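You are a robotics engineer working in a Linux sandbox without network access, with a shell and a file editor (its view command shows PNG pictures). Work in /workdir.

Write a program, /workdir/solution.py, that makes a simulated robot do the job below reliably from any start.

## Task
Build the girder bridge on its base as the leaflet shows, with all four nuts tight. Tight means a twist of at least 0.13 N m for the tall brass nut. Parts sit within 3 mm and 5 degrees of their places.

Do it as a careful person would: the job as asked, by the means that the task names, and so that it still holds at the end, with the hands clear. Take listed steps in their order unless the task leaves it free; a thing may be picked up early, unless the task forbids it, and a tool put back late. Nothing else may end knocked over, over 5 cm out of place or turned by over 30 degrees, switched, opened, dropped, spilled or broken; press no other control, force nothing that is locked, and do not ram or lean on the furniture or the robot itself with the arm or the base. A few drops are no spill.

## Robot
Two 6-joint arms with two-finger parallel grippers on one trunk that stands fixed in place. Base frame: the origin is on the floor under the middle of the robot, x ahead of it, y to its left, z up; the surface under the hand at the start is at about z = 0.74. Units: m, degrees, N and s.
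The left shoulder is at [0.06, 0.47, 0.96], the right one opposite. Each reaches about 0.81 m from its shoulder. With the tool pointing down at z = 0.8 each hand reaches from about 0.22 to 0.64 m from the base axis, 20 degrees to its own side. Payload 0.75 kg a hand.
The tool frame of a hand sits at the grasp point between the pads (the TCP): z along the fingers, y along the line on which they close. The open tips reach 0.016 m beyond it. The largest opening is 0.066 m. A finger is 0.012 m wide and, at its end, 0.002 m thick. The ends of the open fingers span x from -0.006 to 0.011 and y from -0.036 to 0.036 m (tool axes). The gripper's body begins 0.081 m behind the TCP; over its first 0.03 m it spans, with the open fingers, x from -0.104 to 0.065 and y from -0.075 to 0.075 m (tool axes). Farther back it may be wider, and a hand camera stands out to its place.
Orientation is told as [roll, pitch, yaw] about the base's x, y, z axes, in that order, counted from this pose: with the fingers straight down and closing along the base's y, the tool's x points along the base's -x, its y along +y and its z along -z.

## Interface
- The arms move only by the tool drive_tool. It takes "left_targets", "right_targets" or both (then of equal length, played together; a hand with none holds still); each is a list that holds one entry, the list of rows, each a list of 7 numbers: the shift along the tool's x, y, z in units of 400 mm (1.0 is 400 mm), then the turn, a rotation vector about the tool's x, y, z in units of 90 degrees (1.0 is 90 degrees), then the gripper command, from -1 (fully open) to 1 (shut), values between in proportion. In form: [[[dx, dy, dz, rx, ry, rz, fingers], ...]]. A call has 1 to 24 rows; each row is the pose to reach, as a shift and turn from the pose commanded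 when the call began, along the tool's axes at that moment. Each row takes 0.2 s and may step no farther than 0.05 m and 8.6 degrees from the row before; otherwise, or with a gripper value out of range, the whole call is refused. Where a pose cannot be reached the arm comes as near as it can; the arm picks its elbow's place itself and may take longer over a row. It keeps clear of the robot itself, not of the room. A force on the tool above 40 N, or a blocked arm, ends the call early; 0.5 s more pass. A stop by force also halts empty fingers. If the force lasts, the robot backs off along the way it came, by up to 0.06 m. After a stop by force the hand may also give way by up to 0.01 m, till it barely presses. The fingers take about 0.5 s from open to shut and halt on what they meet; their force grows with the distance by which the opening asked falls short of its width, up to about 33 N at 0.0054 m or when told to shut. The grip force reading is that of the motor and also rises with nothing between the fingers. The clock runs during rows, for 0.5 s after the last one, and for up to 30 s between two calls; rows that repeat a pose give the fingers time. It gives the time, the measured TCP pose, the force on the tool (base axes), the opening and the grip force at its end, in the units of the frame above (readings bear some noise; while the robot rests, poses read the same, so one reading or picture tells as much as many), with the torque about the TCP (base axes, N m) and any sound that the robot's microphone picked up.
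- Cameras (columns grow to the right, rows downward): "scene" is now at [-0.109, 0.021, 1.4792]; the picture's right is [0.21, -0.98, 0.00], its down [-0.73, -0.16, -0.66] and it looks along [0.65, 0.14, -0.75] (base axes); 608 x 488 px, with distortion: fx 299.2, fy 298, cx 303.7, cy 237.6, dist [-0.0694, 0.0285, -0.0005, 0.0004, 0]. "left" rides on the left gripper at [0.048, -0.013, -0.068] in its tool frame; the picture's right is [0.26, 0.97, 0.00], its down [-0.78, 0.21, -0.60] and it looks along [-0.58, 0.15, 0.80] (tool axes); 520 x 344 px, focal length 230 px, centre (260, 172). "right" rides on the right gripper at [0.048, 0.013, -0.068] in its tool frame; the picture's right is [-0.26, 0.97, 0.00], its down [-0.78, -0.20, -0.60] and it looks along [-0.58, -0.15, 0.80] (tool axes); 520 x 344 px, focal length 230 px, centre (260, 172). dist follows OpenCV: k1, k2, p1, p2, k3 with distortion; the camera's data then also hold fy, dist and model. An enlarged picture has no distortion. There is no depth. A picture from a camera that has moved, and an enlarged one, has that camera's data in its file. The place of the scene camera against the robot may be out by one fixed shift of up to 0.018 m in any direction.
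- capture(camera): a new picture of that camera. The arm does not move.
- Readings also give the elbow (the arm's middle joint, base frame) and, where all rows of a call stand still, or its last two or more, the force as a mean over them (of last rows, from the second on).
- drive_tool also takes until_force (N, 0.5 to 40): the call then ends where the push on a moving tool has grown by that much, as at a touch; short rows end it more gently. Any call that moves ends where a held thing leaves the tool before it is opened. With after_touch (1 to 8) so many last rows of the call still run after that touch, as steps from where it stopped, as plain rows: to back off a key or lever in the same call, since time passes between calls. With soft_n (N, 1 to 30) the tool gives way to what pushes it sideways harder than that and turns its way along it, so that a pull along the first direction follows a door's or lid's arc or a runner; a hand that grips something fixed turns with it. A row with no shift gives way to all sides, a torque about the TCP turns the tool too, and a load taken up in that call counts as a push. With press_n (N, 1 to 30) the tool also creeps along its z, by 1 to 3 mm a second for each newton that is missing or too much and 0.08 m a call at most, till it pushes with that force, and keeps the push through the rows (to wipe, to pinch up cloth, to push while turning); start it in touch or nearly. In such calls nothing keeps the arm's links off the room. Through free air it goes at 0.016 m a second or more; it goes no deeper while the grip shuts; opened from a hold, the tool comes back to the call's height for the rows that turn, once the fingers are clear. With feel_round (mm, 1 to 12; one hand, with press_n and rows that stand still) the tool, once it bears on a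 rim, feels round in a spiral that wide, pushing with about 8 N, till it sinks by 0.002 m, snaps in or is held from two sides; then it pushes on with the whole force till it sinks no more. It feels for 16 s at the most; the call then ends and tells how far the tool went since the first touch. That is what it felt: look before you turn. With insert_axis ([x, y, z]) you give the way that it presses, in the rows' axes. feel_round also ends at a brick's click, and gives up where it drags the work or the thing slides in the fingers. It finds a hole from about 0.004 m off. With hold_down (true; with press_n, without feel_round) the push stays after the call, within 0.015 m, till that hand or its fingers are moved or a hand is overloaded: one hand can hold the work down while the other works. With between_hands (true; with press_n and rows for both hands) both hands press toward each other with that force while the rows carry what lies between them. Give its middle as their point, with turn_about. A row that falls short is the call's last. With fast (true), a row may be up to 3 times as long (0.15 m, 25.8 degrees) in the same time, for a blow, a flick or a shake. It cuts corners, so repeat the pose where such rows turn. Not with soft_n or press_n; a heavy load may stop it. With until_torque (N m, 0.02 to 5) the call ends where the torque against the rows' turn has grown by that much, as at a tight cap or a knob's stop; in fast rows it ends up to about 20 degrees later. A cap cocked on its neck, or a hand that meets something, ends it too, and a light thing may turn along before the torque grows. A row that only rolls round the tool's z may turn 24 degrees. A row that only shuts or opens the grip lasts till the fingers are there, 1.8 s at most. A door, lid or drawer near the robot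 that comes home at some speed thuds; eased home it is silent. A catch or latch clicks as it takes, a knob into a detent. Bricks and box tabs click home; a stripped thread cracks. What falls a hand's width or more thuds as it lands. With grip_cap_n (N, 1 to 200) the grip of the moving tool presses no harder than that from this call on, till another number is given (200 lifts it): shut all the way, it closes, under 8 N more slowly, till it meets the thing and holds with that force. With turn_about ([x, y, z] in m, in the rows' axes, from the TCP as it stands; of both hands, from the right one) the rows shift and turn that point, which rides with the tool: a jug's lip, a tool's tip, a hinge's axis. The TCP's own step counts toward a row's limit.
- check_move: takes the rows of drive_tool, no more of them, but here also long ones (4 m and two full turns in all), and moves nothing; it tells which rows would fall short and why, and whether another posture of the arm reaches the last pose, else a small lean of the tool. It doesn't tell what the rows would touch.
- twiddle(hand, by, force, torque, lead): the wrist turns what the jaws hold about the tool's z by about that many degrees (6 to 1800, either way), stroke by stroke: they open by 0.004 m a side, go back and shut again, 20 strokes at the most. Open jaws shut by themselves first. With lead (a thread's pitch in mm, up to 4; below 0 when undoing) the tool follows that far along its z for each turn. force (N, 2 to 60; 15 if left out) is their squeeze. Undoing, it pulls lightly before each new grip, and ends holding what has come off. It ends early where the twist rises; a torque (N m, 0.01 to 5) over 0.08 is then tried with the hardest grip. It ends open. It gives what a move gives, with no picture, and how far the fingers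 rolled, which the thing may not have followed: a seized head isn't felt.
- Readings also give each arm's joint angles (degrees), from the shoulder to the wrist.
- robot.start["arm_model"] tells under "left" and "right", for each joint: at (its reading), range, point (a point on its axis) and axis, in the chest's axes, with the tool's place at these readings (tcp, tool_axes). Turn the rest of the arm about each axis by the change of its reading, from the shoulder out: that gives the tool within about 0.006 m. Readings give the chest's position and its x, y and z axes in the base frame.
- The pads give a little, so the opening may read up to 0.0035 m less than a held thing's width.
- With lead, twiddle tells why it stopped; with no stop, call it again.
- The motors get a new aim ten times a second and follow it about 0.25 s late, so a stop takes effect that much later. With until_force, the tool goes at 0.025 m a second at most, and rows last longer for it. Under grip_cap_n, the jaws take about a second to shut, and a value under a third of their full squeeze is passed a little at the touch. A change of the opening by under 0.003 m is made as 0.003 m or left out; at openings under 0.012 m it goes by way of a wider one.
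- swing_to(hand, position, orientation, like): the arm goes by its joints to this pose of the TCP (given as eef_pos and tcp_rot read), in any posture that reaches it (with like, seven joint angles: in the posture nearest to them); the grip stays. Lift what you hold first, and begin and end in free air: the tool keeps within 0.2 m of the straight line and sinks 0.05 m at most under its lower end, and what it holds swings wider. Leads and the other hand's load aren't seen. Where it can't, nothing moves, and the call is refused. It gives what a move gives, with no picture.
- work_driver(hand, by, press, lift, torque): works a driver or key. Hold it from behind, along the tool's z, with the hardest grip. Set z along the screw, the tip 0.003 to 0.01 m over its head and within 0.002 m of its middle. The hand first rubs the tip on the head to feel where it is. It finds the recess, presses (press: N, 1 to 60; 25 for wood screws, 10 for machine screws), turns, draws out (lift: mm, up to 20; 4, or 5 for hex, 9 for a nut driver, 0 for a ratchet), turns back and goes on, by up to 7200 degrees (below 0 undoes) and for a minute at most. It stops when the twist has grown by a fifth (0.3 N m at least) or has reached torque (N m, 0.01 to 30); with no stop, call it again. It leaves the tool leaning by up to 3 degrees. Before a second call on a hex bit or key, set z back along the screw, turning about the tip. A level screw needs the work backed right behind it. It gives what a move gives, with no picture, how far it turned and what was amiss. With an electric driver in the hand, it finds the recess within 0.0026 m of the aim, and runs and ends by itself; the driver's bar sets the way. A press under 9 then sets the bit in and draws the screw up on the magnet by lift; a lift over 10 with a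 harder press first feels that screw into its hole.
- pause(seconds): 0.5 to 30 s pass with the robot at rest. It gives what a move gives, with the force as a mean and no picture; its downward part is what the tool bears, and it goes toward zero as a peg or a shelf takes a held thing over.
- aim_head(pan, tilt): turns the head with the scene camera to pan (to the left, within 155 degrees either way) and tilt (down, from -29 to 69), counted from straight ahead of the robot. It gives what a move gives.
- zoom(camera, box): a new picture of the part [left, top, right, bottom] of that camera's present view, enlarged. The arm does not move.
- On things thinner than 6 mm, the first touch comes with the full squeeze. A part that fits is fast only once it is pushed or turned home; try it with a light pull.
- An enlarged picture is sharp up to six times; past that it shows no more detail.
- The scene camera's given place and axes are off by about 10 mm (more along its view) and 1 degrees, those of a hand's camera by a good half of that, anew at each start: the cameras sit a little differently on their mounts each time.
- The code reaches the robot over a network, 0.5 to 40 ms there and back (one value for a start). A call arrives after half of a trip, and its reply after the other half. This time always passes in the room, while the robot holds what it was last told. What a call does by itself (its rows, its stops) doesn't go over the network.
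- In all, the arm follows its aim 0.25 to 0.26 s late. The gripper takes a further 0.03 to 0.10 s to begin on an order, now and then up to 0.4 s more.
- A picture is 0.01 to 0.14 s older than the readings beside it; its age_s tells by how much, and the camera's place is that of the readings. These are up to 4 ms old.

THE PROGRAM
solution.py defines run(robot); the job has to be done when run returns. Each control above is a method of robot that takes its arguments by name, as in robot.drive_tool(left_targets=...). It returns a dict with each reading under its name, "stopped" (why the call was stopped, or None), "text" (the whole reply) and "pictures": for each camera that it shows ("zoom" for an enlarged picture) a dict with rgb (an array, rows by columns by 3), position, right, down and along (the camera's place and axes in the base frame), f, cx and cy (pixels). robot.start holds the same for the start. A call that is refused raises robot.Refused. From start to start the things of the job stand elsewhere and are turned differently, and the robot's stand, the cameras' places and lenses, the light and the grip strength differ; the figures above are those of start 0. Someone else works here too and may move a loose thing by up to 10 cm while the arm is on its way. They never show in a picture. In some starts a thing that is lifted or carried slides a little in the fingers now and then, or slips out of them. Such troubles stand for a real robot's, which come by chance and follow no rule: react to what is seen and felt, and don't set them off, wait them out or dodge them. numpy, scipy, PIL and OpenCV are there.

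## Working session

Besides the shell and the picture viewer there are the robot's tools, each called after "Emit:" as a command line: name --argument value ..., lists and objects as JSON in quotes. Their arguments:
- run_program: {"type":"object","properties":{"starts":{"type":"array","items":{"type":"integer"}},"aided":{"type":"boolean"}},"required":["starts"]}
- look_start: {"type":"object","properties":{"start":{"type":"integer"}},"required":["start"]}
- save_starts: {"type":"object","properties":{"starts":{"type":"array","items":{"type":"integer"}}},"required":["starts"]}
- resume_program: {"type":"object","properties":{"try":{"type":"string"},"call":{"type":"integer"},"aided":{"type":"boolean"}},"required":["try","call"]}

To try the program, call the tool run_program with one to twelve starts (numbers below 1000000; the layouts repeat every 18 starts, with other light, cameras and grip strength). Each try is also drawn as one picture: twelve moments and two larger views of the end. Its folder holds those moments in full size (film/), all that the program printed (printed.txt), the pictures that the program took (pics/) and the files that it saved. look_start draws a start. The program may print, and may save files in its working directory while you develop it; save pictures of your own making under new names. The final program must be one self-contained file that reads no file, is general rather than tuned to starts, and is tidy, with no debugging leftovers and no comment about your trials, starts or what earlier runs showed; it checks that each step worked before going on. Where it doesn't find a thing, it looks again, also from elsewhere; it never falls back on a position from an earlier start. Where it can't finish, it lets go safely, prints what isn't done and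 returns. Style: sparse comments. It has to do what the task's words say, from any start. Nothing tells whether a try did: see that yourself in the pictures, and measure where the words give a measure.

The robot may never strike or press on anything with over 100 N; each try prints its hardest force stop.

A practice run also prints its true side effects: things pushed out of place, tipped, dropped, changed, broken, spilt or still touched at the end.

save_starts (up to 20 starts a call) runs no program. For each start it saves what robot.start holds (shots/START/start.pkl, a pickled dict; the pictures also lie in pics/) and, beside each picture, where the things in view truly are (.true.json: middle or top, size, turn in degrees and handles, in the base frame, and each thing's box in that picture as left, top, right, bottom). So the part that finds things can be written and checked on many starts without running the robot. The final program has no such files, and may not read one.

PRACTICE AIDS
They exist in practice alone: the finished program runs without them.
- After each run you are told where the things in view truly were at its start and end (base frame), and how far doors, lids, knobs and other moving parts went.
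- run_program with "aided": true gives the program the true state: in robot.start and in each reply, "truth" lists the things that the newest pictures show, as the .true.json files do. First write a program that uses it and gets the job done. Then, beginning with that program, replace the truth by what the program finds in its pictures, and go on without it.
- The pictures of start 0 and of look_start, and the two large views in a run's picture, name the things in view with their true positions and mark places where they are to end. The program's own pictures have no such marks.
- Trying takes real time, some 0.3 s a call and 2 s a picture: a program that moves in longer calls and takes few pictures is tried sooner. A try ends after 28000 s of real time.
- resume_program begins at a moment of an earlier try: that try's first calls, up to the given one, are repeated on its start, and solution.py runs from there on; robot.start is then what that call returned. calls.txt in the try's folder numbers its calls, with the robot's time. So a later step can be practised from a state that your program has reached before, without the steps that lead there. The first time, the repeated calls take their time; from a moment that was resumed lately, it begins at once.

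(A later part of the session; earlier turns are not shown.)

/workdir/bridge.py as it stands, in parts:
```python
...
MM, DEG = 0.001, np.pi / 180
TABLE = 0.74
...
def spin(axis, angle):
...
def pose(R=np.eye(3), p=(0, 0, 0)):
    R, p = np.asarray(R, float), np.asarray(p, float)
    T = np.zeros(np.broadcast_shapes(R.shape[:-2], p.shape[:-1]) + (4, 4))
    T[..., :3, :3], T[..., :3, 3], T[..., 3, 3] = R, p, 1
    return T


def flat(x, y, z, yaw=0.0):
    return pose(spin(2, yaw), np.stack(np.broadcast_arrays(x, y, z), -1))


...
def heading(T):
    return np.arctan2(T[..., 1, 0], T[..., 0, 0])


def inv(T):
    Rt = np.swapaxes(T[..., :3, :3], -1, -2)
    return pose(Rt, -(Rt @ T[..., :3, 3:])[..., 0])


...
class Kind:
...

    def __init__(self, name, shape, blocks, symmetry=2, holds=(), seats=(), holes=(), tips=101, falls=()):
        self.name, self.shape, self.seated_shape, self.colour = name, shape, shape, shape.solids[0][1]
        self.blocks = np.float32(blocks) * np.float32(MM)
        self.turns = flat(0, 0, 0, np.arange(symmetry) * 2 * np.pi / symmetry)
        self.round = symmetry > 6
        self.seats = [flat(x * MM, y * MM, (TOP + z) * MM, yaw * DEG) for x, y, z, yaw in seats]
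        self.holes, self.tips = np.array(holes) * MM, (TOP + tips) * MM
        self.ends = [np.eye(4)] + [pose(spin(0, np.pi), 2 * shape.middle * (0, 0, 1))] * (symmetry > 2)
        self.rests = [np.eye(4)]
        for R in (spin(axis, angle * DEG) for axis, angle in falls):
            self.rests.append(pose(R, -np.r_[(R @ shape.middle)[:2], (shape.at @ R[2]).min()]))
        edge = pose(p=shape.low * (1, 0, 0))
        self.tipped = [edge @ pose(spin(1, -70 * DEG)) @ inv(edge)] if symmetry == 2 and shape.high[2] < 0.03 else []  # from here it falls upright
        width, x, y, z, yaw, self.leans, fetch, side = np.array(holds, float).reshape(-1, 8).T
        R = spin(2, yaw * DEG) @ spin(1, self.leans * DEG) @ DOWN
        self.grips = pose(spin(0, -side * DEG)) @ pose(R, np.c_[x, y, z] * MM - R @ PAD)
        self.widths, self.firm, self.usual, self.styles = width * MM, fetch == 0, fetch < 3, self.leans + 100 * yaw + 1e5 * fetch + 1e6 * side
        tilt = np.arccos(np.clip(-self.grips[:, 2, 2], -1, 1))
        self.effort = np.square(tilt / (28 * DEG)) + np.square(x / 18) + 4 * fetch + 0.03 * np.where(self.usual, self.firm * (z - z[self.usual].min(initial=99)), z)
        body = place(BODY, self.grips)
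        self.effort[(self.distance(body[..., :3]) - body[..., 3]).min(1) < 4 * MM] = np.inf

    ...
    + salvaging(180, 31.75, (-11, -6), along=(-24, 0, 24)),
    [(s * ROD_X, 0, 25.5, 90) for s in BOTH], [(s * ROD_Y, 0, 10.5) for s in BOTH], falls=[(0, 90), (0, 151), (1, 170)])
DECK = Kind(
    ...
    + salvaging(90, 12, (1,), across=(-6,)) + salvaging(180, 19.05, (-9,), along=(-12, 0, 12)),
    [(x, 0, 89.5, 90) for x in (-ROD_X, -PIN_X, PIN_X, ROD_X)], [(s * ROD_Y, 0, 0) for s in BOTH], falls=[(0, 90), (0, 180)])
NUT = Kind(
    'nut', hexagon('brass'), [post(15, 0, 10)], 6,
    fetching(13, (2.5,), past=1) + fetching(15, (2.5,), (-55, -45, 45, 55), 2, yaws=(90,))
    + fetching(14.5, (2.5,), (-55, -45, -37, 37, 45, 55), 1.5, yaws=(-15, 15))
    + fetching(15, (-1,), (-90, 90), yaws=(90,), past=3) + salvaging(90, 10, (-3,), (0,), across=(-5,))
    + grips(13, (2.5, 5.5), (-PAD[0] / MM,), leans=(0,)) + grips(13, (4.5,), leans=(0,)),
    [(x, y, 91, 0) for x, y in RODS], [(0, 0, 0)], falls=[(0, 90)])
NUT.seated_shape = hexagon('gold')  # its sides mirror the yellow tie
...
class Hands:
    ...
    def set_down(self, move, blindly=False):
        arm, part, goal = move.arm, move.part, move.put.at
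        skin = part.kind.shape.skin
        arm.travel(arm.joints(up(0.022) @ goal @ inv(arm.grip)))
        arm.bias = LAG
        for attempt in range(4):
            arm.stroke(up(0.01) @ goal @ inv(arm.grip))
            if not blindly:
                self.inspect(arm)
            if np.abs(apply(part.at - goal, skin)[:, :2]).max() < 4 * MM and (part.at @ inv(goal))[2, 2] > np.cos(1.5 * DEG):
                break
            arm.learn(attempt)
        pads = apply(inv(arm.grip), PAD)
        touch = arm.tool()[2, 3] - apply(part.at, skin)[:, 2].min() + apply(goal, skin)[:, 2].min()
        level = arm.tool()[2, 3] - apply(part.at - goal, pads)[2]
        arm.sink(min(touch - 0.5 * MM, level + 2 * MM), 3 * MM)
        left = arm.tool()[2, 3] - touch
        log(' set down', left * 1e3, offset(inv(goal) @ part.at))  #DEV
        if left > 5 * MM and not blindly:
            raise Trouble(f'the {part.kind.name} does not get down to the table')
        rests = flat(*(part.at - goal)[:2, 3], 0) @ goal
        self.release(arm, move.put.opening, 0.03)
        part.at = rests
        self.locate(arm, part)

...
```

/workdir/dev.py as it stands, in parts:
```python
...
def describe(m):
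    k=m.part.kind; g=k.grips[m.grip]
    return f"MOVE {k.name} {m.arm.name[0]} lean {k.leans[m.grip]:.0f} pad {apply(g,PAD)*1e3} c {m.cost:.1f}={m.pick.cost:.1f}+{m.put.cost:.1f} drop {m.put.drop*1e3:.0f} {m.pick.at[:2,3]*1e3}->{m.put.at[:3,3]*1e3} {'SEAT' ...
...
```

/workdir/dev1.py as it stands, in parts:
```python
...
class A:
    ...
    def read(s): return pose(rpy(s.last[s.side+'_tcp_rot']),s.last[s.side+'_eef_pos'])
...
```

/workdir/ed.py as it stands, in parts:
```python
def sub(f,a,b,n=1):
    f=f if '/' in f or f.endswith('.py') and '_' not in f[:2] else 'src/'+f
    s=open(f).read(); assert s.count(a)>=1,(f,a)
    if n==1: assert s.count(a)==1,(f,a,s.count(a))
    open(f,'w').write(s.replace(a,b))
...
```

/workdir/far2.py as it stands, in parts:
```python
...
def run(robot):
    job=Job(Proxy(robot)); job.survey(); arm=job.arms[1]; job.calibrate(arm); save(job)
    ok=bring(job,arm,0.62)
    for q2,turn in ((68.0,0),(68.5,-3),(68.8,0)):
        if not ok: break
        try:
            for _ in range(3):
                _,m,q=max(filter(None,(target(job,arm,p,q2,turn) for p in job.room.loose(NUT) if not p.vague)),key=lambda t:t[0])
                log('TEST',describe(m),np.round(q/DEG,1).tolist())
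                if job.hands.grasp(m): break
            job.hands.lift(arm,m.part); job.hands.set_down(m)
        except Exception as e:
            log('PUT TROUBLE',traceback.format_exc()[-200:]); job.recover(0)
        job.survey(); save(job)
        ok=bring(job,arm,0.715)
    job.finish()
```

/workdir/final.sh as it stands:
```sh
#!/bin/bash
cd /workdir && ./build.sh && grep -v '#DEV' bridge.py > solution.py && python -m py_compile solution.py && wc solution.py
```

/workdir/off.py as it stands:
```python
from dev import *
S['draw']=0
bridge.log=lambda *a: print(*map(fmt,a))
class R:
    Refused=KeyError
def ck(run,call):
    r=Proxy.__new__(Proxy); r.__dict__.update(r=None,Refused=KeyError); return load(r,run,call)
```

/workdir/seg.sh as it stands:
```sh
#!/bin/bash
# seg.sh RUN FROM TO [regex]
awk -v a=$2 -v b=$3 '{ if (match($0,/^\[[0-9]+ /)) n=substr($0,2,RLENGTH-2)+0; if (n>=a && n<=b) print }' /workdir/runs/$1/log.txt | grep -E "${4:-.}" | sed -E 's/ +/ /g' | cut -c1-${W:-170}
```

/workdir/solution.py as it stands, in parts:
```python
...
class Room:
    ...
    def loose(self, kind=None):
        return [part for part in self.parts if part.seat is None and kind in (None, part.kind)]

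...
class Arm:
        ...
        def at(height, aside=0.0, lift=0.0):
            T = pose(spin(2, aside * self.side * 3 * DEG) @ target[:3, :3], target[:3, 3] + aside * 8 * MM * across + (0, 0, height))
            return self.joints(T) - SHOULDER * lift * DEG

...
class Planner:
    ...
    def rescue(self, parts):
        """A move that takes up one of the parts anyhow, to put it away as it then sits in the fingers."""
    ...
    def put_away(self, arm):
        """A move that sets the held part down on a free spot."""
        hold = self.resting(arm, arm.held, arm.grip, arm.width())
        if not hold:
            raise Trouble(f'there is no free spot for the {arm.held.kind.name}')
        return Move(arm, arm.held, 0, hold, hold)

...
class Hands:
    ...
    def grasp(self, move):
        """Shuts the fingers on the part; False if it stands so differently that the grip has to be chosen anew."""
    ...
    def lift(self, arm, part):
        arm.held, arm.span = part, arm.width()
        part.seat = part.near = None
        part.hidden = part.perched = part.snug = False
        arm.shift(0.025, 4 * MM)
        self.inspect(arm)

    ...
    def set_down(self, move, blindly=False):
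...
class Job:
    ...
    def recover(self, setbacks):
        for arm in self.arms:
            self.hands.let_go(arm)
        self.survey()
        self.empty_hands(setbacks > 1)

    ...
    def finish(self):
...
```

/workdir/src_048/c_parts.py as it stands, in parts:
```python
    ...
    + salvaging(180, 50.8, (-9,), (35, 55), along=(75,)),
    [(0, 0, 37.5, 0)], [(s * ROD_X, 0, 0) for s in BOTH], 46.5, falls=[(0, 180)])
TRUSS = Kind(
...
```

```bash
cd /workdir && cp solution_048.py solution.py; W=170 ./seg.sh 052_start106 30 999 | grep -v unmoved; echo; W=170 ./seg.sh 052_start88 30 999 'TEST|FAR|TROUBLE|Trouble|Error|RESCUE|!!| q |width|down'
```

```text
[47 55s o18] calibrated [-0.3, 0.2, 0.3, 3.8, 1.4, -2.4] [-6.4 -4.7 3.1 0. -0.2 -1.8] [-3.2 -1.7 9.9 -0.1 0.4 -0.1] missing [0, 0, 0, 0, 0, 0]
[47 55s o18] CHECKPOINT cpu 6.96
[47 55s o18] FAR 641.05 [ 669.7 -272. ] 34.82 usual picks 14
[47 55s o18] q [17.0, 56.5, 62.6, 14.3, 32.0, 149.8]
[47 55s o18] MOVE nut r lean 30 pad [-0.5 0. 5.5] c 7.1=0.6+0.4 drop 0 [ 669.7 -272. ]->[ 460. -100. 740.] 
[51 68s o21] locate nut 1.00 [ -0.5 -1. 1.4 -0. 0. -10.7]
[51 68s o21] FAR 640.25 [ 669.2 -273. ] -155.89 usual picks 15
[51 68s o21] q [19.1, 55.8, 63.3, 3.2, 29.6, -9.7]
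[51 68s o21] MOVE nut r lean -30 pad [0.5 0. 5.5] c 6.5=0.0+0.3 drop 0 [ 669.2 -273. ]->[445. -80. 740.] 
[55 79s o24] locate nut 1.00 [-0.1 -0. -0.9 -0.1 -0. -0.1]
[55 79s o24] align 1.10 [ 1.4 -0.4 0.4 0.2 0.3 -0.1] 63.57
[56 80s o24] down False [ 3.8 -0.7 0.1 0.2 0.9 -0. ] [-2.5 -1.9 -1.9]
[57 82s o24] width 11.90 13.00 33.10
[60 83s o25] inspect 0 0.97 69.50 [-1. 0.2 -0. 0.3 -0.2 0.2] hand [0. 0. 0. 0. 0. 0.] 11.90
[64 90s o26] inspect 0 1.00 88.50 [-0. -0. 0.1 -0.1 0.1 -0.1] hand [-0.1 0. 0.1 0. -0. 0. ] 11.90
[69 95s o26] set down 0.60 [-0.3 0.4 0.7 0.1 0.1 0.1]
[72 98s o29] locate nut 1.00 [ 0. -0.4 0.7 -0. -0. -0.5]
[72 98s o29] FAR 635.32 [ 626.9 -183.2] 56.46 usual picks 14
[72 98s o29] q [23.4, 57.7, 60.0, 23.0, 38.4, 129.9]
[72 98s o29] MOVE nut r lean 30 pad [-0.5 0. 5.5] c 7.1=0.5+0.4 drop 0 [ 626.9 -183.2]->[ 415. -100. 740.] 
[76 111s o32] locate nut 1.00 [-0.4 -0.8 1.1 -0. -0. 7.5]
[76 111s o32] align 3.80 [-5.4 -3.1 5. -3.2 -0.6 6.9] 60.90
[78 114s o33] locate nut 1.00 [ 0.3 0.4 0. 0.1 0.2 -0. ]
[78 114s o33] align 0.83 [ 0.7 0.8 -2. -0.3 -0.1 -0.2] 56.25
[79 116s o33] down False [-3.7 -0.3 1.2 -0.2 -0.6 0. ] [-1.4 -2.1 -2.7]
[80 117s o33] width 12.30 13.00 33.00
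[83 119s o34] inspect 0 1.00 62.00 [-0.1 0.1 0. 1.1 -0.7 0.3] hand [ 0.1 -0.8 1. -0. -0. -0. ] 12.30
[87 126s o35] inspect 0 1.00 58.00 [ 0.3 0. -0.2 0. 1.5 0. ] hand [-0.2 -0.6 0.3 0. -0. -0. ] 12.30
[90 128s o36] inspect 0 1.00 61.00 [-0.1 0.1 0.1 -0.5 -0.2 -0.2] hand [ 0.1 -0.2 0.3 -0. -0. -0. ] 12.30
[92 131s o36] set down 1.32 [-1.9 1.7 1.5 0.8 -0. -0.2]
[95 134s o39] locate nut 1.00 [ 0.1 0.2 1.7 -0. 0.1 -0.2]
[95 134s o39] FAR 535.57 [ 477. -134.] 57.44 usual picks 16
[95 134s o39] PUT TROUBLE if not p.vague)),key=lambda t:t[0])
 ~~~^^^^^^^^^^^^^^^^^^^^^^^^^^^^^^^^^^^^^^^^^^^^^^^^^^^^^^^^^^^^^^^^^^^^^^^^^^^^^^^^^^^^^^^^^^^^^^^^^^^^^^^^
ValueError: max() iterable argument is empty
[108 138s o39] survey [573.2 15.5] -90.89 missing [0, 0, 0, 0, 0, 0]
[120 138s o39] survey [573.2 15.4] -90.89 missing [0, 0, 0, 0, 0, 0]
[120 138s o39] CHECKPOINT cpu 16.04
[120 138s o39] FAR 535.57 [ 477. -134.] 57.44 usual picks 16
[120 138s o39] PUT TROUBLE if not p.vague)),key=lambda t:t[0])
 ~~~^^^^^^^^^^^^^^^^^^^^^^^^^^^^^^^^^^^^^^^^^^^^^^^^^^^^^^^^^^^^^^^^^^^^^^^^^^^^^^^^^^^^^^^^^^^^^^^^^^^^^^^^
ValueError: max() iterable argument is empty
[132 138s o39] survey [573.2 15.5] -90.89 missing [0, 0, 0, 0, 0, 0]
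[144 138s o39] survey [573.2 15.5] -90.89 missing [0, 0, 0, 0, 0, 0]
[144 138s o39] CHECKPOINT cpu 22.34
[144 138s o39] FAR 535.57 [ 477. -134.] 57.44 usual picks 16
[144 138s o39] PUT TROUBLE if not p.vague)),key=lambda t:t[0])
 ~~~^^^^^^^^^^^^^^^^^^^^^^^^^^^^^^^^^^^^^^^^^^^^^^^^^^^^^^^^^^^^^^^^^^^^^^^^^^^^^^^^^^^^^^^^^^^^^^^^^^^^^^^^
ValueError: max() iterable argument is empty
[156 138s o39] survey [573.2 15.4] -90.89 missing [0, 0, 0, 0, 0, 0]
[168 138s o39] survey [573.2 15.4] -90.89 missing [0, 0, 0, 0, 0, 0]
[168 138s o39] CHECKPOINT cpu 28.94
[168 138s o39] FAR 535.57 [ 477. -134.] 57.44 usual picks 16

[43 56s o20] FAR 642.45 [ 667.3 -260.4] 33.67 usual picks 14
[43 56s o20] q [17.6, 56.3, 62.9, 11.6, 31.1, 154.6]
[47 69s o23] FAR 640.78 [ 666.1 -261.9] -154.34 usual picks 15
[47 69s o23] q [19.1, 55.9, 63.2, 3.0, 29.6, -9.8]
[54 85s o27] down False [ 1.6 -0.7 1. 0.1 0.1 0.4] [-0.4 -1. -1.7]
[55 86s o27] width 12.10 13.00 27.20
[69 102s o29] set down 0.46 [-0.3 2. 0.7 0.3 0.2 0.3]
[72 105s o32] FAR 635.87 [ 622.2 -172.8] 44.36 usual picks 12
[72 105s o32] q [25.9, 55.4, 64.7, 14.0, 30.8, 150.4]
[76 118s o35] FAR 634.64 [ 621. -173.3] -174.40 usual picks 15
[76 118s o35] q [31.3, 66.7, 37.4, -11.0, 60.7, -150.0]
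[84 139s o39] down False [-2.3 -0.7 1.2 0. -0.2 -0.5] [-1.9 0.5 -1.7]
[85 140s o39] width 12.40 13.00 27.20
[96 158s o41] set down 1.40 [-1.2 -1.1 1.4 -0.1 0.2 0. ]
[99 161s o44] FAR 535.11 [ 471.2 -127.5] 36.19 usual picks 14
[99 161s o44] TEST MOVE nut r lean -55 pad [0.8 0. 7.4] c 10.0=2.1+0.0 drop 0 [458.2 -59.9]->[ 716.1 -150. 740. ] [27.3, 68.3, 50.3, -8.9, 4.8, 7.7]
[115 189s o53] PUT TROUBLE ~~~~~~~~^^^
 raise Trouble(f'the {arm.name} hand does not settle over the {kind.name}')
bridge.Trouble: the right hand does not settle over the nut
[132 194s o53] FAR 535.11 [ 471.2 -127.5] 36.19 usual picks 14
[132 194s o53] TEST MOVE nut r lean -55 pad [0.8 0. 7.4] c 10.0=2.1+0.0 drop 0 [458.4 -59.6]->[ 717. -149.6 740. ] [28.2, 68.6, 49.5, -33.4, 6.2, 34.3]
[138 211s o57] down False [ 2.2 1.9 -0.6 -0.7 0.3 -0.3] [-1.9 -1.4 -1.4]
[139 212s o57] width 12.10 13.00 27.20
[153 232s o60] set down 0.47 [-0.3 0.7 0.6 -0.2 0.1 0.3]
[164 239s o63] FAR 731.32 [ 717.2 -149.2] 20.58 usual picks 0
[164 239s o63] q [24.4, 69.1, 48.4, 47.7, 11.0, -55.5]
[178 265s o71] down False [0.6 0.3 0.7 0.4 0.3 0.3] [-0.1 0.5 -0.8]
[179 266s o71] width 12.10 14.50 27.00
[182 268s o88] PICK TROUBLE ~~~~~~~~~~~~~^^^^^
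 raise Trouble(f'there is no free spot for the {arm.held.kind.name}')
bridge.Trouble: there is no free spot for the nut
```

```bash
cd /workdir && W=170 ./seg.sh 052_start88 99 116 | grep -v 'unmoved\|locate';  W=170 ./seg.sh 052_start88 164 999 | grep -v unmoved; ls runs/052_start88/ck; grep -n "tipped\|\.rests" src/*.py | cut -c1-200
```

```text
[99 161s o44] FAR 535.11 [ 471.2 -127.5] 36.19 usual picks 14
[99 161s o44] TEST MOVE nut r lean -55 pad [0.8 0. 7.4] c 10.0=2.1+0.0 drop 0 [458.2 -59.9]->[ 716.1 -150. 740. ] [27.3, 68.3, 50.3, -8.9, 4.8, 7.7]
[103 171s o47] align 5.67 [ 6.4 4.3 -0. -0.1 0.7 0.2] 93.67
[105 174s o48] align 2.97 [ 0.4 2.9 -0.7 -4.8 0.4 -2.9] 92.42
[107 177s o49] align 2.16 [ 1.9 -2.1 0.7 4.4 0.2 3.1] 95.30
[109 180s o50] align 0.49 [-0.2 0.4 -0.5 -3.1 0. -2.4] 92.31
[111 183s o51] align 1.61 [ 1.1 -1.6 0.7 3.4 -0. 2.5] 94.68
[113 186s o52] align 1.04 [ 0.2 1. 0.1 -3.8 0.1 -2.6] 92.24
[115 189s o53] align 1.29 [-0.4 -1.3 -0.2 3.9 0.1 2.6] 95.11
[115 189s o53] PUT TROUBLE ~~~~~~~~^^^
 File "/workdir/bridge.py", line 1819, in grasp
 raise Trouble(f'the {arm.name} hand does not settle over the {kind.name}')
bridge.Trouble: the right hand does not settle over the nut
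[164 239s o63] survey [563.3 24.1] -89.40 missing [0, 0, 0, 0, 0, 0]
[164 239s o63] CHECKPOINT cpu 18.45
[164 239s o63] FAR 731.32 [ 717.2 -149.2] 20.58 usual picks 0
[164 239s o63] q [24.4, 69.1, 48.4, 47.7, 11.0, -55.5]
[164 239s o63] MOVE nut r lean -55 pad [0. 0. 7.4] c 25.4=7.8+7.8 drop 0 [ 717.2 -149.2]->[ 717.2 -149.2 740.3] 
[167 248s o66] locate nut 1.00 [-4.7 -0.7 -0.3 -0. -0.1 2.7]
[167 248s o66] align 1.20 [ 8.2 -0.9 4.7 2. 1.2 1.6] 50.56
[169 251s o67] locate nut 1.00 [ 0.4 -0. 0.3 -0. -0. -0.1]
[169 251s o67] align 6.26 [ 0. 6.2 1.2 -0.3 -0.1 -0.3] 51.28
[171 254s o68] locate nut 1.00 [-0.2 -0.1 -0.3 -0. -0. 0.2]
[171 254s o68] align 2.69 [1.6 2.6 0.1 0.1 0.2 0.2] 51.63
[173 257s o69] locate nut 1.00 [-0. 0. -0. -0. 0. 0.2]
[173 257s o69] align 2.19 [-0.4 2.2 -0. 0. 0.1 -0.2] 51.07
[175 260s o70] locate nut 1.00 [ 0. 0.1 -0. -0. -0. -0. ]
[175 260s o70] align 2.83 [ 0.9 2.8 -0.1 -0.3 -0.1 -0.1] 51.49
[177 263s o71] locate nut 1.00 [-0.1 0.1 -0. 0. 0. 0.5]
[177 263s o71] align 0.45 [-0.1 0.4 -0.1 0.4 0.4 0.3] 50.59
[178 265s o71] down False [0.6 0.3 0.7 0.4 0.3 0.3] [-0.1 0.5 -0.8]
[179 266s o71] width 12.10 14.50 27.00
[182 268s o88] inspect 16 0.77 55.00 [-1.9 -0.3 2.4 -1.8 3.7 -2.3] hand [-0.2 0.9 0.7 -0. -0. 0. ] 12.10
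[182 268s o88] PICK TROUBLE ~~~~~~~~~~~~~^^^^^
 File "/workdir/bridge.py", line 1583, in put_away
 raise Trouble(f'there is no free spot for the {arm.held.kind.name}')
bridge.Trouble: there is no free spot for the nut
[191 273s o88] survey [563.3 24.1] -89.40 missing [0, 0, 0, 0, 0, 0]
132.pkl
164.pkl
43.pkl
start.pkl
src/c_parts.py:95:        self.rests = [np.eye(4)]
src/c_parts.py:97:            self.rests.append(pose(R, -np.r_[(R @ shape.middle)[:2], (shape.at @ R[2]).min()]))
src/c_parts.py:99:        self.tipped = [edge @ pose(spin(1, -70 * DEG)) @ inv(edge)] if symmetry == 2 and shape.high[2] < 0.03 else []  # from here it falls upright
src/d_room.py:169:                offers = [self.try_blob(pic, cam, kind, rest, blobs[stat], stat[4], known) for rest in kind.rests[:None if fallen else 1]]
src/d_room.py:247:        for rest in kind.rests:
src/f_plan.py:220:        for rest, end in product(kind.rests[:1] + kind.tipped * bool(abs(grip[1, 1]) > 0.9) + kind.rests[1:] * lying, kind.ends):
```

```bash
cd /workdir && python - <<'E'
from ed import *
sub('src/c_parts.py','''        self.tipped = [edge @ pose(spin(1, -70 * DEG)) @ inv(edge)] if symmetry == 2 and shape.high[2] < 0.03 else []  # from here it falls upright
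''','''        self.tipped = [edge @ pose(spin(1, -tilt * DEG)) @ inv(edge) @ flat(0, 0, 0, yaw * DEG) for tilt, yaw in tilts]  # from here it falls upright
''')
sub('src/c_parts.py','tips=101, falls=()):','tips=101, falls=(), tilts=()):')
sub('src/c_parts.py','falls=[(0, 90), (0, 151), (1, 170)])','falls=[(0, 90), (0, 151), (1, 170)], tilts=[(70, 0)])')
sub('src/c_parts.py','falls=[(0, 90), (0, 180)])','falls=[(0, 90), (0, 180)], tilts=[(70, 0)])')
sub('src/c_parts.py','[(0, 0, 0)], falls=[(0, 90)])','[(0, 0, 0)], falls=[(0, 90)], tilts=product((15, 30), (0, 90, 180, 270)))')
sub('src/f_plan.py','kind.tipped * bool(abs(grip[1, 1]) > 0.9)','kind.tipped * bool(kind is NUT or abs(grip[1, 1]) > 0.9)')
sub('src/g_hands.py','''        part.at = rests
''','''        part.at = flat(*rests[:2, 3], TABLE, heading(rests)) if 0.8 < abs(rests[2, 2]) < 0.99 else rests
''')
E
./build.sh; python -c "
import bridge
print([(k.name,len(k.tipped)) for k in bridge.KIT])
import importlib.util as u
s=u.spec_from_file_location('o','solution_048.py'); o=u.module_from_spec(s); s.loader.exec_module(o)
print([(k.name,len(k.tipped)) for k in o.KIT])"
```

```text
[('pier', 0), ('girder', 1), ('deck', 0), ('truss', 0), ('tie', 1), ('nut', 8)]
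[('pier', 0), ('girder', 1), ('deck', 1), ('truss', 0), ('tie', 1), ('nut', 0)]
```

```bash
cd /workdir && python - <<'E'
from ed import *
sub('src/c_parts.py','46.5, falls=[(0, 180)])','46.5, falls=[(0, 180)], tilts=[(70, 0)])')
s=open('far2.py').read()
s=s.replace('''    job.finish()''','''    rests=NUT.rests
    for k in (4,6,1):
        try:
            part=min((p for p in job.room.loose(NUT) if not p.vague),key=lambda p:np.linalg.norm(p.at[:2,3]-(0.47,-0.12)))
            for _ in range(3):
                m=job.planner.rescue([part]); log('TEST TILT',k,describe(m))
                if job.hands.grasp(m): break
            job.hands.lift(arm,part); NUT.rests=[NUT.tipped[k]]; m=job.planner.put_away(arm); NUT.rests=rests
            job.hands.set_down(m)
        except Exception as e:
            NUT.rests=rests; log('TILT TROUBLE',traceback.format_exc()[-200:]); job.recover(0)
    job.finish()''')
open('far2.py','w').write(s)
E
./build.sh; cp far2.py solution.py
```

```text
(no output)
```

Emit:
run_program --starts '[16,88]'

```text
start 16: the program ran to its end; ended at 286 s after 218 calls; force stops 0; side effects: none; picture: runs/053_start16/film.png
truly, at the start (base frame, m): bridge base middle [0.578, 0.025, 0.798], turned -90.0 degrees; cream pier middle [0.545, 0.403, 0.758], turned -104.0 degrees; cream pier middle [0.472, 0.42, 0.758], turned -112.0 degrees; cream pier middle [0.68, 0.337, 0.758], turned 21.0 degrees; cream pier middle [0.339, 0.164, 0.758], turned 21.0 degrees; green cross girder middle [0.602, 0.247, 0.75], turned -42.0 degrees; green cross girder middle [0.764, 0.313, 0.75], turned -126.0 degrees; blue bridge deck middle [0.459, 0.105, 0.746], turned -96.0 degrees; red side truss middle [0.393, 0.017, 0.77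], turned -92.0 degrees; red side truss middle [0.344, -0.002, 0.77], turned -85.0 degrees; yellow top tie middle [0.347, 0.248, 0.746], turned 81.0 degrees; yellow top tie middle [0.414, 0.323, 0.746], turned -104.0 degrees; yellow top tie middle [0.501, 0.358, 0.746], turned 4.0 degrees; yellow top tie middle [0.526, 0.236, 0.746], turned -87.0 degrees; tall brass nut middle [0.635, -0.172, 0.745], turned -145.0 degrees; tall brass nut middle [0.679, -0.261, 0.745], turned -5.0 degrees
truly, at the end (base frame, m): bridge base middle [0.578, 0.025, 0.798], turned -90.0 degrees; cream pier middle [0.545, 0.403, 0.758], turned -104.0 degrees; cream pier middle [0.472, 0.42, 0.758], turned -112.0 degrees; cream pier middle [0.68, 0.337, 0.758], turned 21.0 degrees; cream pier middle [0.339, 0.164, 0.758], turned 21.0 degrees; green cross girder middle [0.602, 0.247, 0.75], turned -42.0 degrees; green cross girder middle [0.764, 0.313, 0.75], turned -126.0 degrees; blue bridge deck middle [0.459, 0.105, 0.746], turned -96.0 degrees; red side truss middle [0.393, 0.017, 0.77], turned -92.0 degrees; red side truss middle [0.344, -0.002, 0.77], turned -85.0 degrees; yellow top tie middle [0.347, 0.248, 0.746], turned 81.0 degrees; yellow top tie middle [0.414, 0.323, 0.746], turned -104.0 degrees; yellow top tie middle [0.501, 0.358, 0.746], turned 4.0 degrees; yellow top tie middle [0.526, 0.236, 0.746], turned -87.0 degrees; tall brass nut middle [0.452, -0.145, 0.745], turned -39.0 degrees; cross screwdriver middle [0.463, 0.47, 0.755], turned 0.0 degrees
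Not done: 4 pier(s) not in place; 2 girder(s) not in place; 1 deck(s) not in place; 2 truss(s) not in place; 4 tie(s) not in place; 4 nut(s) not in place.

start 88: the program ran to its end; ended at 363 s after 264 calls; force stops 0; side effects: none; picture: runs/053_start88/film.png
truly, at the start (base frame, m): bridge base middle [0.578, 0.025, 0.798], turned -90.0 degrees; cream pier middle [0.545, 0.403, 0.758], turned -104.0 degrees; cream pier middle [0.472, 0.42, 0.758], turned -112.0 degrees; cream pier middle [0.68, 0.337, 0.758], turned 21.0 degrees; cream pier middle [0.339, 0.164, 0.758], turned 21.0 degrees; green cross girder middle [0.602, 0.247, 0.75], turned -42.0 degrees; green cross girder middle [0.764, 0.313, 0.75], turned -126.0 degrees; blue bridge deck middle [0.459, 0.105, 0.746], turned -96.0 degrees; red side truss middle [0.393, 0.017, 0.77], turned -92.0 degrees; red side truss middle [0.344, -0.002, 0.77], turned -85.0 degrees; yellow top tie middle [0.347, 0.248, 0.746], turned 81.0 degrees; yellow top tie middle [0.414, 0.323, 0.746], turned -104.0 degrees; yellow top tie middle [0.501, 0.358, 0.746], turned 4.0 degrees; yellow top tie middle [0.526, 0.236, 0.746], turned -87.0 degrees; tall brass nut middle [0.635, -0.172, 0.745], turned -145.0 degrees; tall brass nut middle [0.689, 0.134, 0.745], turned 158.0 degrees
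truly, at the end (base frame, m): bridge base middle [0.578, 0.025, 0.798], turned -90.0 degrees; cream pier middle [0.545, 0.403, 0.758], turned -104.0 degrees; cream pier middle [0.472, 0.42, 0.758], turned -112.0 degrees; cream pier middle [0.68, 0.337, 0.758], turned 21.0 degrees; cream pier middle [0.339, 0.164, 0.758], turned 21.0 degrees; green cross girder middle [0.602, 0.247, 0.75], turned -42.0 degrees; green cross girder middle [0.764, 0.313, 0.75], turned -126.0 degrees; blue bridge deck middle [0.459, 0.105, 0.746], turned -96.0 degrees; red side truss middle [0.393, 0.017, 0.77], turned -92.0 degrees; red side truss middle [0.344, -0.002, 0.77], turned -85.0 degrees; yellow top tie middle [0.347, 0.248, 0.746], turned 81.0 degrees; yellow top tie middle [0.414, 0.323, 0.746], turned -104.0 degrees; yellow top tie middle [0.501, 0.358, 0.746], turned 4.0 degrees; yellow top tie middle [0.526, 0.236, 0.746], turned -87.0 degrees; tall brass nut middle [0.442, -0.137, 0.745], turned -38.0 degrees; tall brass nut middle [0.689, 0.134, 0.745], turned 158.0 degrees
Not done: 4 pier(s) not in place; 2 girder(s) not in place; 1 deck(s) not in place; 2 truss(s) not in place; 4 tie(s) not in place; 4 nut(s) not in place.
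```

```bash
cd /workdir && cp solution_048.py solution.py; for s in 16 88; do W=130 ./seg.sh 053_start$s 30 999 | grep -A1 -E 'set down' | grep locate | cut -c1-80 | tr '\n' ' '; echo; W=130 ./seg.sh 053_start$s 30 999 'TEST|FAR|Trouble:|Error|RESCUE|!!| q |width|put away'; echo; done
```

```text
[84 120s o58] locate nut 1.00 [ 1.1 -0.3 1.3 -0. -0.2 -2.4] [118 165s o101] locate nut 1.00 [ 0.5 -0.9 0.5 0. 0. 0. ] [176 223s o115] locate nut 1.00 [ 0.2 -0.6 0.9 0.1 0. 0.8] [197 252s o125] locate nut 1.00 [-3.9 -0. 1.4 0.1 0.1 -0.4] [217 282s o134] locate nut 0.96 [-1.1 -0.2 0.7 0. 0. -0.1] 
[41 52s o24] FAR 651.09 [ 673.5 -252.1] 32.11 usual picks 13
[41 52s o24] q [18.1, 56.6, 61.7, 9.4, 31.5, -21.4]
bridge.Trouble: the nut is not where it was
[54 69s o27] FAR 694.75 [ 723.4 -263.7] 32.62 usual picks 11
[54 69s o27] TEST MOVE nut r lean -55 pad [0.8 0. 7.4] c 16.1=8.2+0.0 drop 0 [ 628. -164.6]->[ 724.2 -146. 740. ] [26.9, 68.1, 50.
[57 81s o30] TEST MOVE nut r lean -55 pad [0.8 0. 7.4] c 9.7=1.8+0.0 drop 0 [ 628.4 -165.1]->[ 724.2 -146. 740. ] [26.9, 68.1, 50.
[64 93s o34] width 12.10 13.00 30.30
[93 124s o58] FAR 737.50 [ 720.5 -141.9] 27.55 usual picks 0
[93 124s o58] q [31.5, 69.4, 47.8, -64.0, 16.1, 72.3]
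[100 142s o62] width 12.20 14.50 30.30
[103 143s o79] put away [ 625. -140. 740.] 1.00 3.63
[118 165s o101] FAR 694.75 [ 723.4 -263.7] 32.62 usual picks 12
[118 165s o101] TEST MOVE nut r lean -55 pad [0.8 0. 7.4] c 13.4=5.6+0.0 drop 0 [ 520.1 -181.8]->[ 736.9 -168.6 740. ] [25.8, 68.6
bridge.Trouble: the nut is not where it was
[138 177s o104] FAR 694.75 [ 723.4 -263.7] 32.62 usual picks 11
ValueError: max() iterable argument is empty
[154 177s o104] FAR 694.75 [ 723.4 -263.7] 32.62 usual picks 11
[154 177s o104] TEST TILT 4 MOVE nut r lean 0 pad [-2.5 0. 2.5] c 0.1=0.0+0.0 drop 0 [ 476.7 -120. ]->[ 476.7 -120. 740. ] 
[165 209s o110] width 12.10 13.00 29.90
[168 210s o111] put away [ 474. -140. 743.8] 0.87 1.74
[176 223s o115] TEST TILT 6 MOVE nut r lean 0 pad [-2.5 0. 2.5] c 2.1=1.0+1.0 drop 0 [ 474.1 -142.6]->[ 474.1 -142.6 740.9] 
[185 238s o120] width 12.10 13.00 30.00
[188 240s o121] put away [ 416. -120. 743.8] 0.87 1.12
[197 252s o125] TEST TILT 1 MOVE nut r lean 0 pad [-2.5 0. 2.5] c 0.3=0.1+0.1 drop 0 [ 411.9 -120.6]->[ 411.9 -120.6 741.4] 
[206 268s o129] width 12.10 13.00 29.90
[209 270s o130] put away [ 444.8 -139.8 741.9] 0.97 0.59

[71 104s o32] locate nut 0.98 [ 0.3 0.2 0.7 0. -0. -0.6] [101 156s o62] locate nut 1.00 [-0.2 -0.4 1.8 0. 0. -1.6] [226 308s o106] locate nut 1.00 [ 0.6 -0.4 0.8 -0. -0. 0.3] [244 332s o114] locate nut 1.00 [-2.6 0.5 1.1 0. 0.1 0.7] [263 359s o122] locate nut 0.98 [-0.1 0. 1.3 -0. -0. 0.4] 
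[43 56s o20] FAR 642.52 [ 667.3 -260.3] 34.80 usual picks 14
[43 56s o20] q [17.3, 56.4, 62.7, 12.7, 31.5, 152.6]
[47 69s o23] FAR 641.12 [ 666.4 -262. ] -153.66 usual picks 15
[47 69s o23] q [18.9, 55.8, 63.1, 3.8, 29.8, -11.2]
[56 87s o27] width 12.10 13.00 26.50
[71 104s o32] FAR 635.94 [ 622.2 -172.8] 44.28 usual picks 13
[71 104s o32] q [27.7, 67.9, 34.6, 1.0, 61.5, -16.6]
[74 113s o35] FAR 635.20 [ 621.7 -173.4] 65.43 usual picks 15
[74 113s o35] q [31.2, 66.8, 37.1, -11.0, 60.9, -149.9]
[82 130s o39] width 12.20 13.00 27.00
[101 156s o62] FAR 535.13 [ 471.2 -127.5] 36.17 usual picks 14
[101 156s o62] TEST MOVE nut r lean -55 pad [0.8 0. 7.4] c 10.1=2.2+0.0 drop 0 [460.5 -60.5]->[ 716.1 -150. 740. ] [27.3, 68.1, 50
bridge.Trouble: the right hand does not settle over the nut
[134 189s o71] FAR 535.13 [ 471.2 -127.5] 36.17 usual picks 14
[134 189s o71] TEST MOVE nut r lean -55 pad [0.8 0. 7.4] c 10.0=2.2+0.0 drop 0 [460.4 -60.3]->[ 717. -149.6 740. ] [28.2, 68.5, 49
[137 202s o74] TEST MOVE nut r lean -55 pad [0.8 0. 7.4] c 10.3=2.4+0.0 drop 0 [461.2 -59.6]->[ 717. -149.6 740. ] [28.2, 68.5, 49
[140 208s o77] TEST MOVE nut r lean -55 pad [0.8 0. 7.4] c 10.1=2.2+0.0 drop 0 [460.6 -60.3]->[ 717. -149.6 740. ] [28.2, 68.5, 49
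bridge.Trouble: the right hand does not settle over the nut
[172 236s o86] FAR 535.13 [ 471.2 -127.5] 36.17 usual picks 14
[172 236s o86] TEST MOVE nut r lean -55 pad [0.8 0. 7.4] c 10.1=2.2+0.0 drop 0 [460.4 -60.4]->[ 718.8 -148.7 740. ] [27.3, 68.9, 4
bridge.Trouble: the right hand does not settle over the nut
[204 273s o95] FAR 535.13 [ 471.2 -127.5] 36.17 usual picks 14
[204 273s o95] TEST TILT 4 MOVE nut r lean 0 pad [-2.5 0. 2.5] c 1.0=0.5+0.5 drop 0 [ 471.2 -127.5]->[ 471.2 -127.5 740. ] 
[207 284s o98] TEST TILT 4 MOVE nut r lean 0 pad [-2.5 0. 2.5] c 0.1=0.0+0.0 drop 0 [ 470.1 -127.7]->[ 470.1 -127.7 740.8] 
[213 293s o101] width 12.10 13.00 26.90
[216 295s o102] put away [ 474. -140. 743.8] 0.87 1.74
[226 308s o106] TEST TILT 6 MOVE nut r lean 0 pad [-2.5 0. 2.5] c 0.1=0.0+0.0 drop 0 [ 474.9 -140.5]->[ 474.9 -140.5 740.8] 
[231 317s o109] width 12.10 13.00 27.30
[234 319s o110] put away [ 386. -120.3 743.8] 0.87 1.25
[244 332s o114] TEST TILT 1 MOVE nut r lean 0 pad [-2.5 0. 2.5] c 0.2=0.1+0.1 drop 0 [ 429.8 -119.2]->[ 429.8 -119.2 741.8] 
[250 345s o117] width 12.10 13.00 26.80
[253 347s o118] put away [ 429.8 -139.8 741.9] 0.97 0.58
```

```bash
cd /workdir && REAL=047 timeout 500 python t33.py 73 77 80 88 > v/after.txt 2>&1; diff <(sed 's/ [0-9]*s$//' v/before.txt) <(sed 's/ [0-9]*s$//' v/after.txt) && echo same plans; ./final.sh; cp solution.py solution_054.py; rm -rf src_054; cp -r src src_054; diff solution_048.py solution.py | grep '^>' | cut -c1-175; python -m pyflakes solution.py 2>&1 | head; grep -n "log(\|save(\|open(\|traceback" solution.py | head
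```

```text
same plans
  2373  17130 132600 solution.py
>     def __init__(self, name, shape, blocks, symmetry=2, holds=(), seats=(), holes=(), tips=101, falls=(), tilts=()):
>         self.tipped = [edge @ pose(spin(1, -tilt * DEG)) @ inv(edge) @ flat(0, 0, 0, yaw * DEG) for tilt, yaw in tilts]  # from here it falls upright
>     [(s * ROD_X, 0, 25.5, 90) for s in BOTH], [(s * ROD_Y, 0, 10.5) for s in BOTH], falls=[(0, 90), (0, 151), (1, 170)], tilts=[(70, 0)])
>     [(0, 0, 37.5, 0)], [(s * ROD_X, 0, 0) for s in BOTH], 46.5, falls=[(0, 180)], tilts=[(70, 0)])
>     [(x, 0, 89.5, 90) for x in (-ROD_X, -PIN_X, PIN_X, ROD_X)], [(s * ROD_Y, 0, 0) for s in BOTH], falls=[(0, 90), (0, 180)], tilts=[(70, 0)])
>     [(x, y, 91, 0) for x, y in RODS], [(0, 0, 0)], falls=[(0, 90)], tilts=product((15, 30), (0, 90, 180, 270)))
> def strain(q, least_elbow=30, stretch=False):
>     """How awkward a posture is; infinite where the arm cannot hold it well. At a stretch, shoulder and wrist may go to their limits."""
>     most_shoulder, least_wrist = (69.9, 7) if stretch else (68, 12)
>     possible = np.array(np.all((q > (-120, -70, least_elbow, -160, least_wrist, -163)) & (q < (120, most_shoulder, 165, 160, 120, 163)), -1))
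>     cost += np.square(q[..., 3] / 110) + np.square(q[..., 5] / 200) + 4 * np.maximum(q[..., 1] - 68, 0) + np.maximum(12 - q[..., 4], 0)
>         q = q[np.isfinite(strain(q, 12, stretch=True))] if rise > 0 else q
>     def reach(self, arm, kind, at, grips, rise, least_elbow, stretch=False):
>         return np.maximum(strain(arm.joints(T), least_elbow, stretch), strain(arm.joints(up(rise) @ T), least_elbow - 3)), T
>     def holds(self, arm, kind, at, rise, but, grips, drops=(0,), least_elbow=30, stretch=False):
>         cost, T = self.reach(arm, kind, at, grips, rise, least_elbow, stretch)
>                  for item in self.holds(arm, part.kind, at, 0.04, [part], grips, least_elbow=20, stretch=anyhow).items()]
>         for rest, end in product(kind.rests[:1] + kind.tipped * bool(kind is NUT or abs(grip[1, 1]) > 0.9) + kind.rests[1:] * lying, kind.ends):
>         part.at = flat(*rests[:2, 3], TABLE, heading(rests)) if 0.8 < abs(rests[2, 2]) < 0.99 else rests
>     def tighten(self):
>         """Gives a slack nut a stroke; False when there is none."""
>         slack = self.slack_nuts()
>         if slack:
>             self.run_down(slack[0])
>         return bool(slack)
> 
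>         """Gives the base a push toward where it stood; False when it gets no more."""
>         if self.astray() <= 0.025 or self.pushes >= SHOVES:
>             return False
>         return True
>             return self.push_back()
>     def work(self, step):
>         """Takes steps while they get it on, and tells whether it got through; after a setback it looks afresh and empties its hands."""
>                 elif not step():
>                     return True
>         return False
> 
>     def build(self):
>         """Builds the bridge; if it cannot be completed, the nuts that are on still get tightened and the base goes back."""
>         if not self.work(self.step):
>             self.work(self.tighten)
>             self.work(self.push_back)
python3.13: No module named pyflakes
204:        tint = np.log(self.rgb + 8) @ OPPONENT
888:        light = np.log(cv2.GaussianBlur(pic.rgb.mean(2), (0, 0), 1.0) + 15)
```

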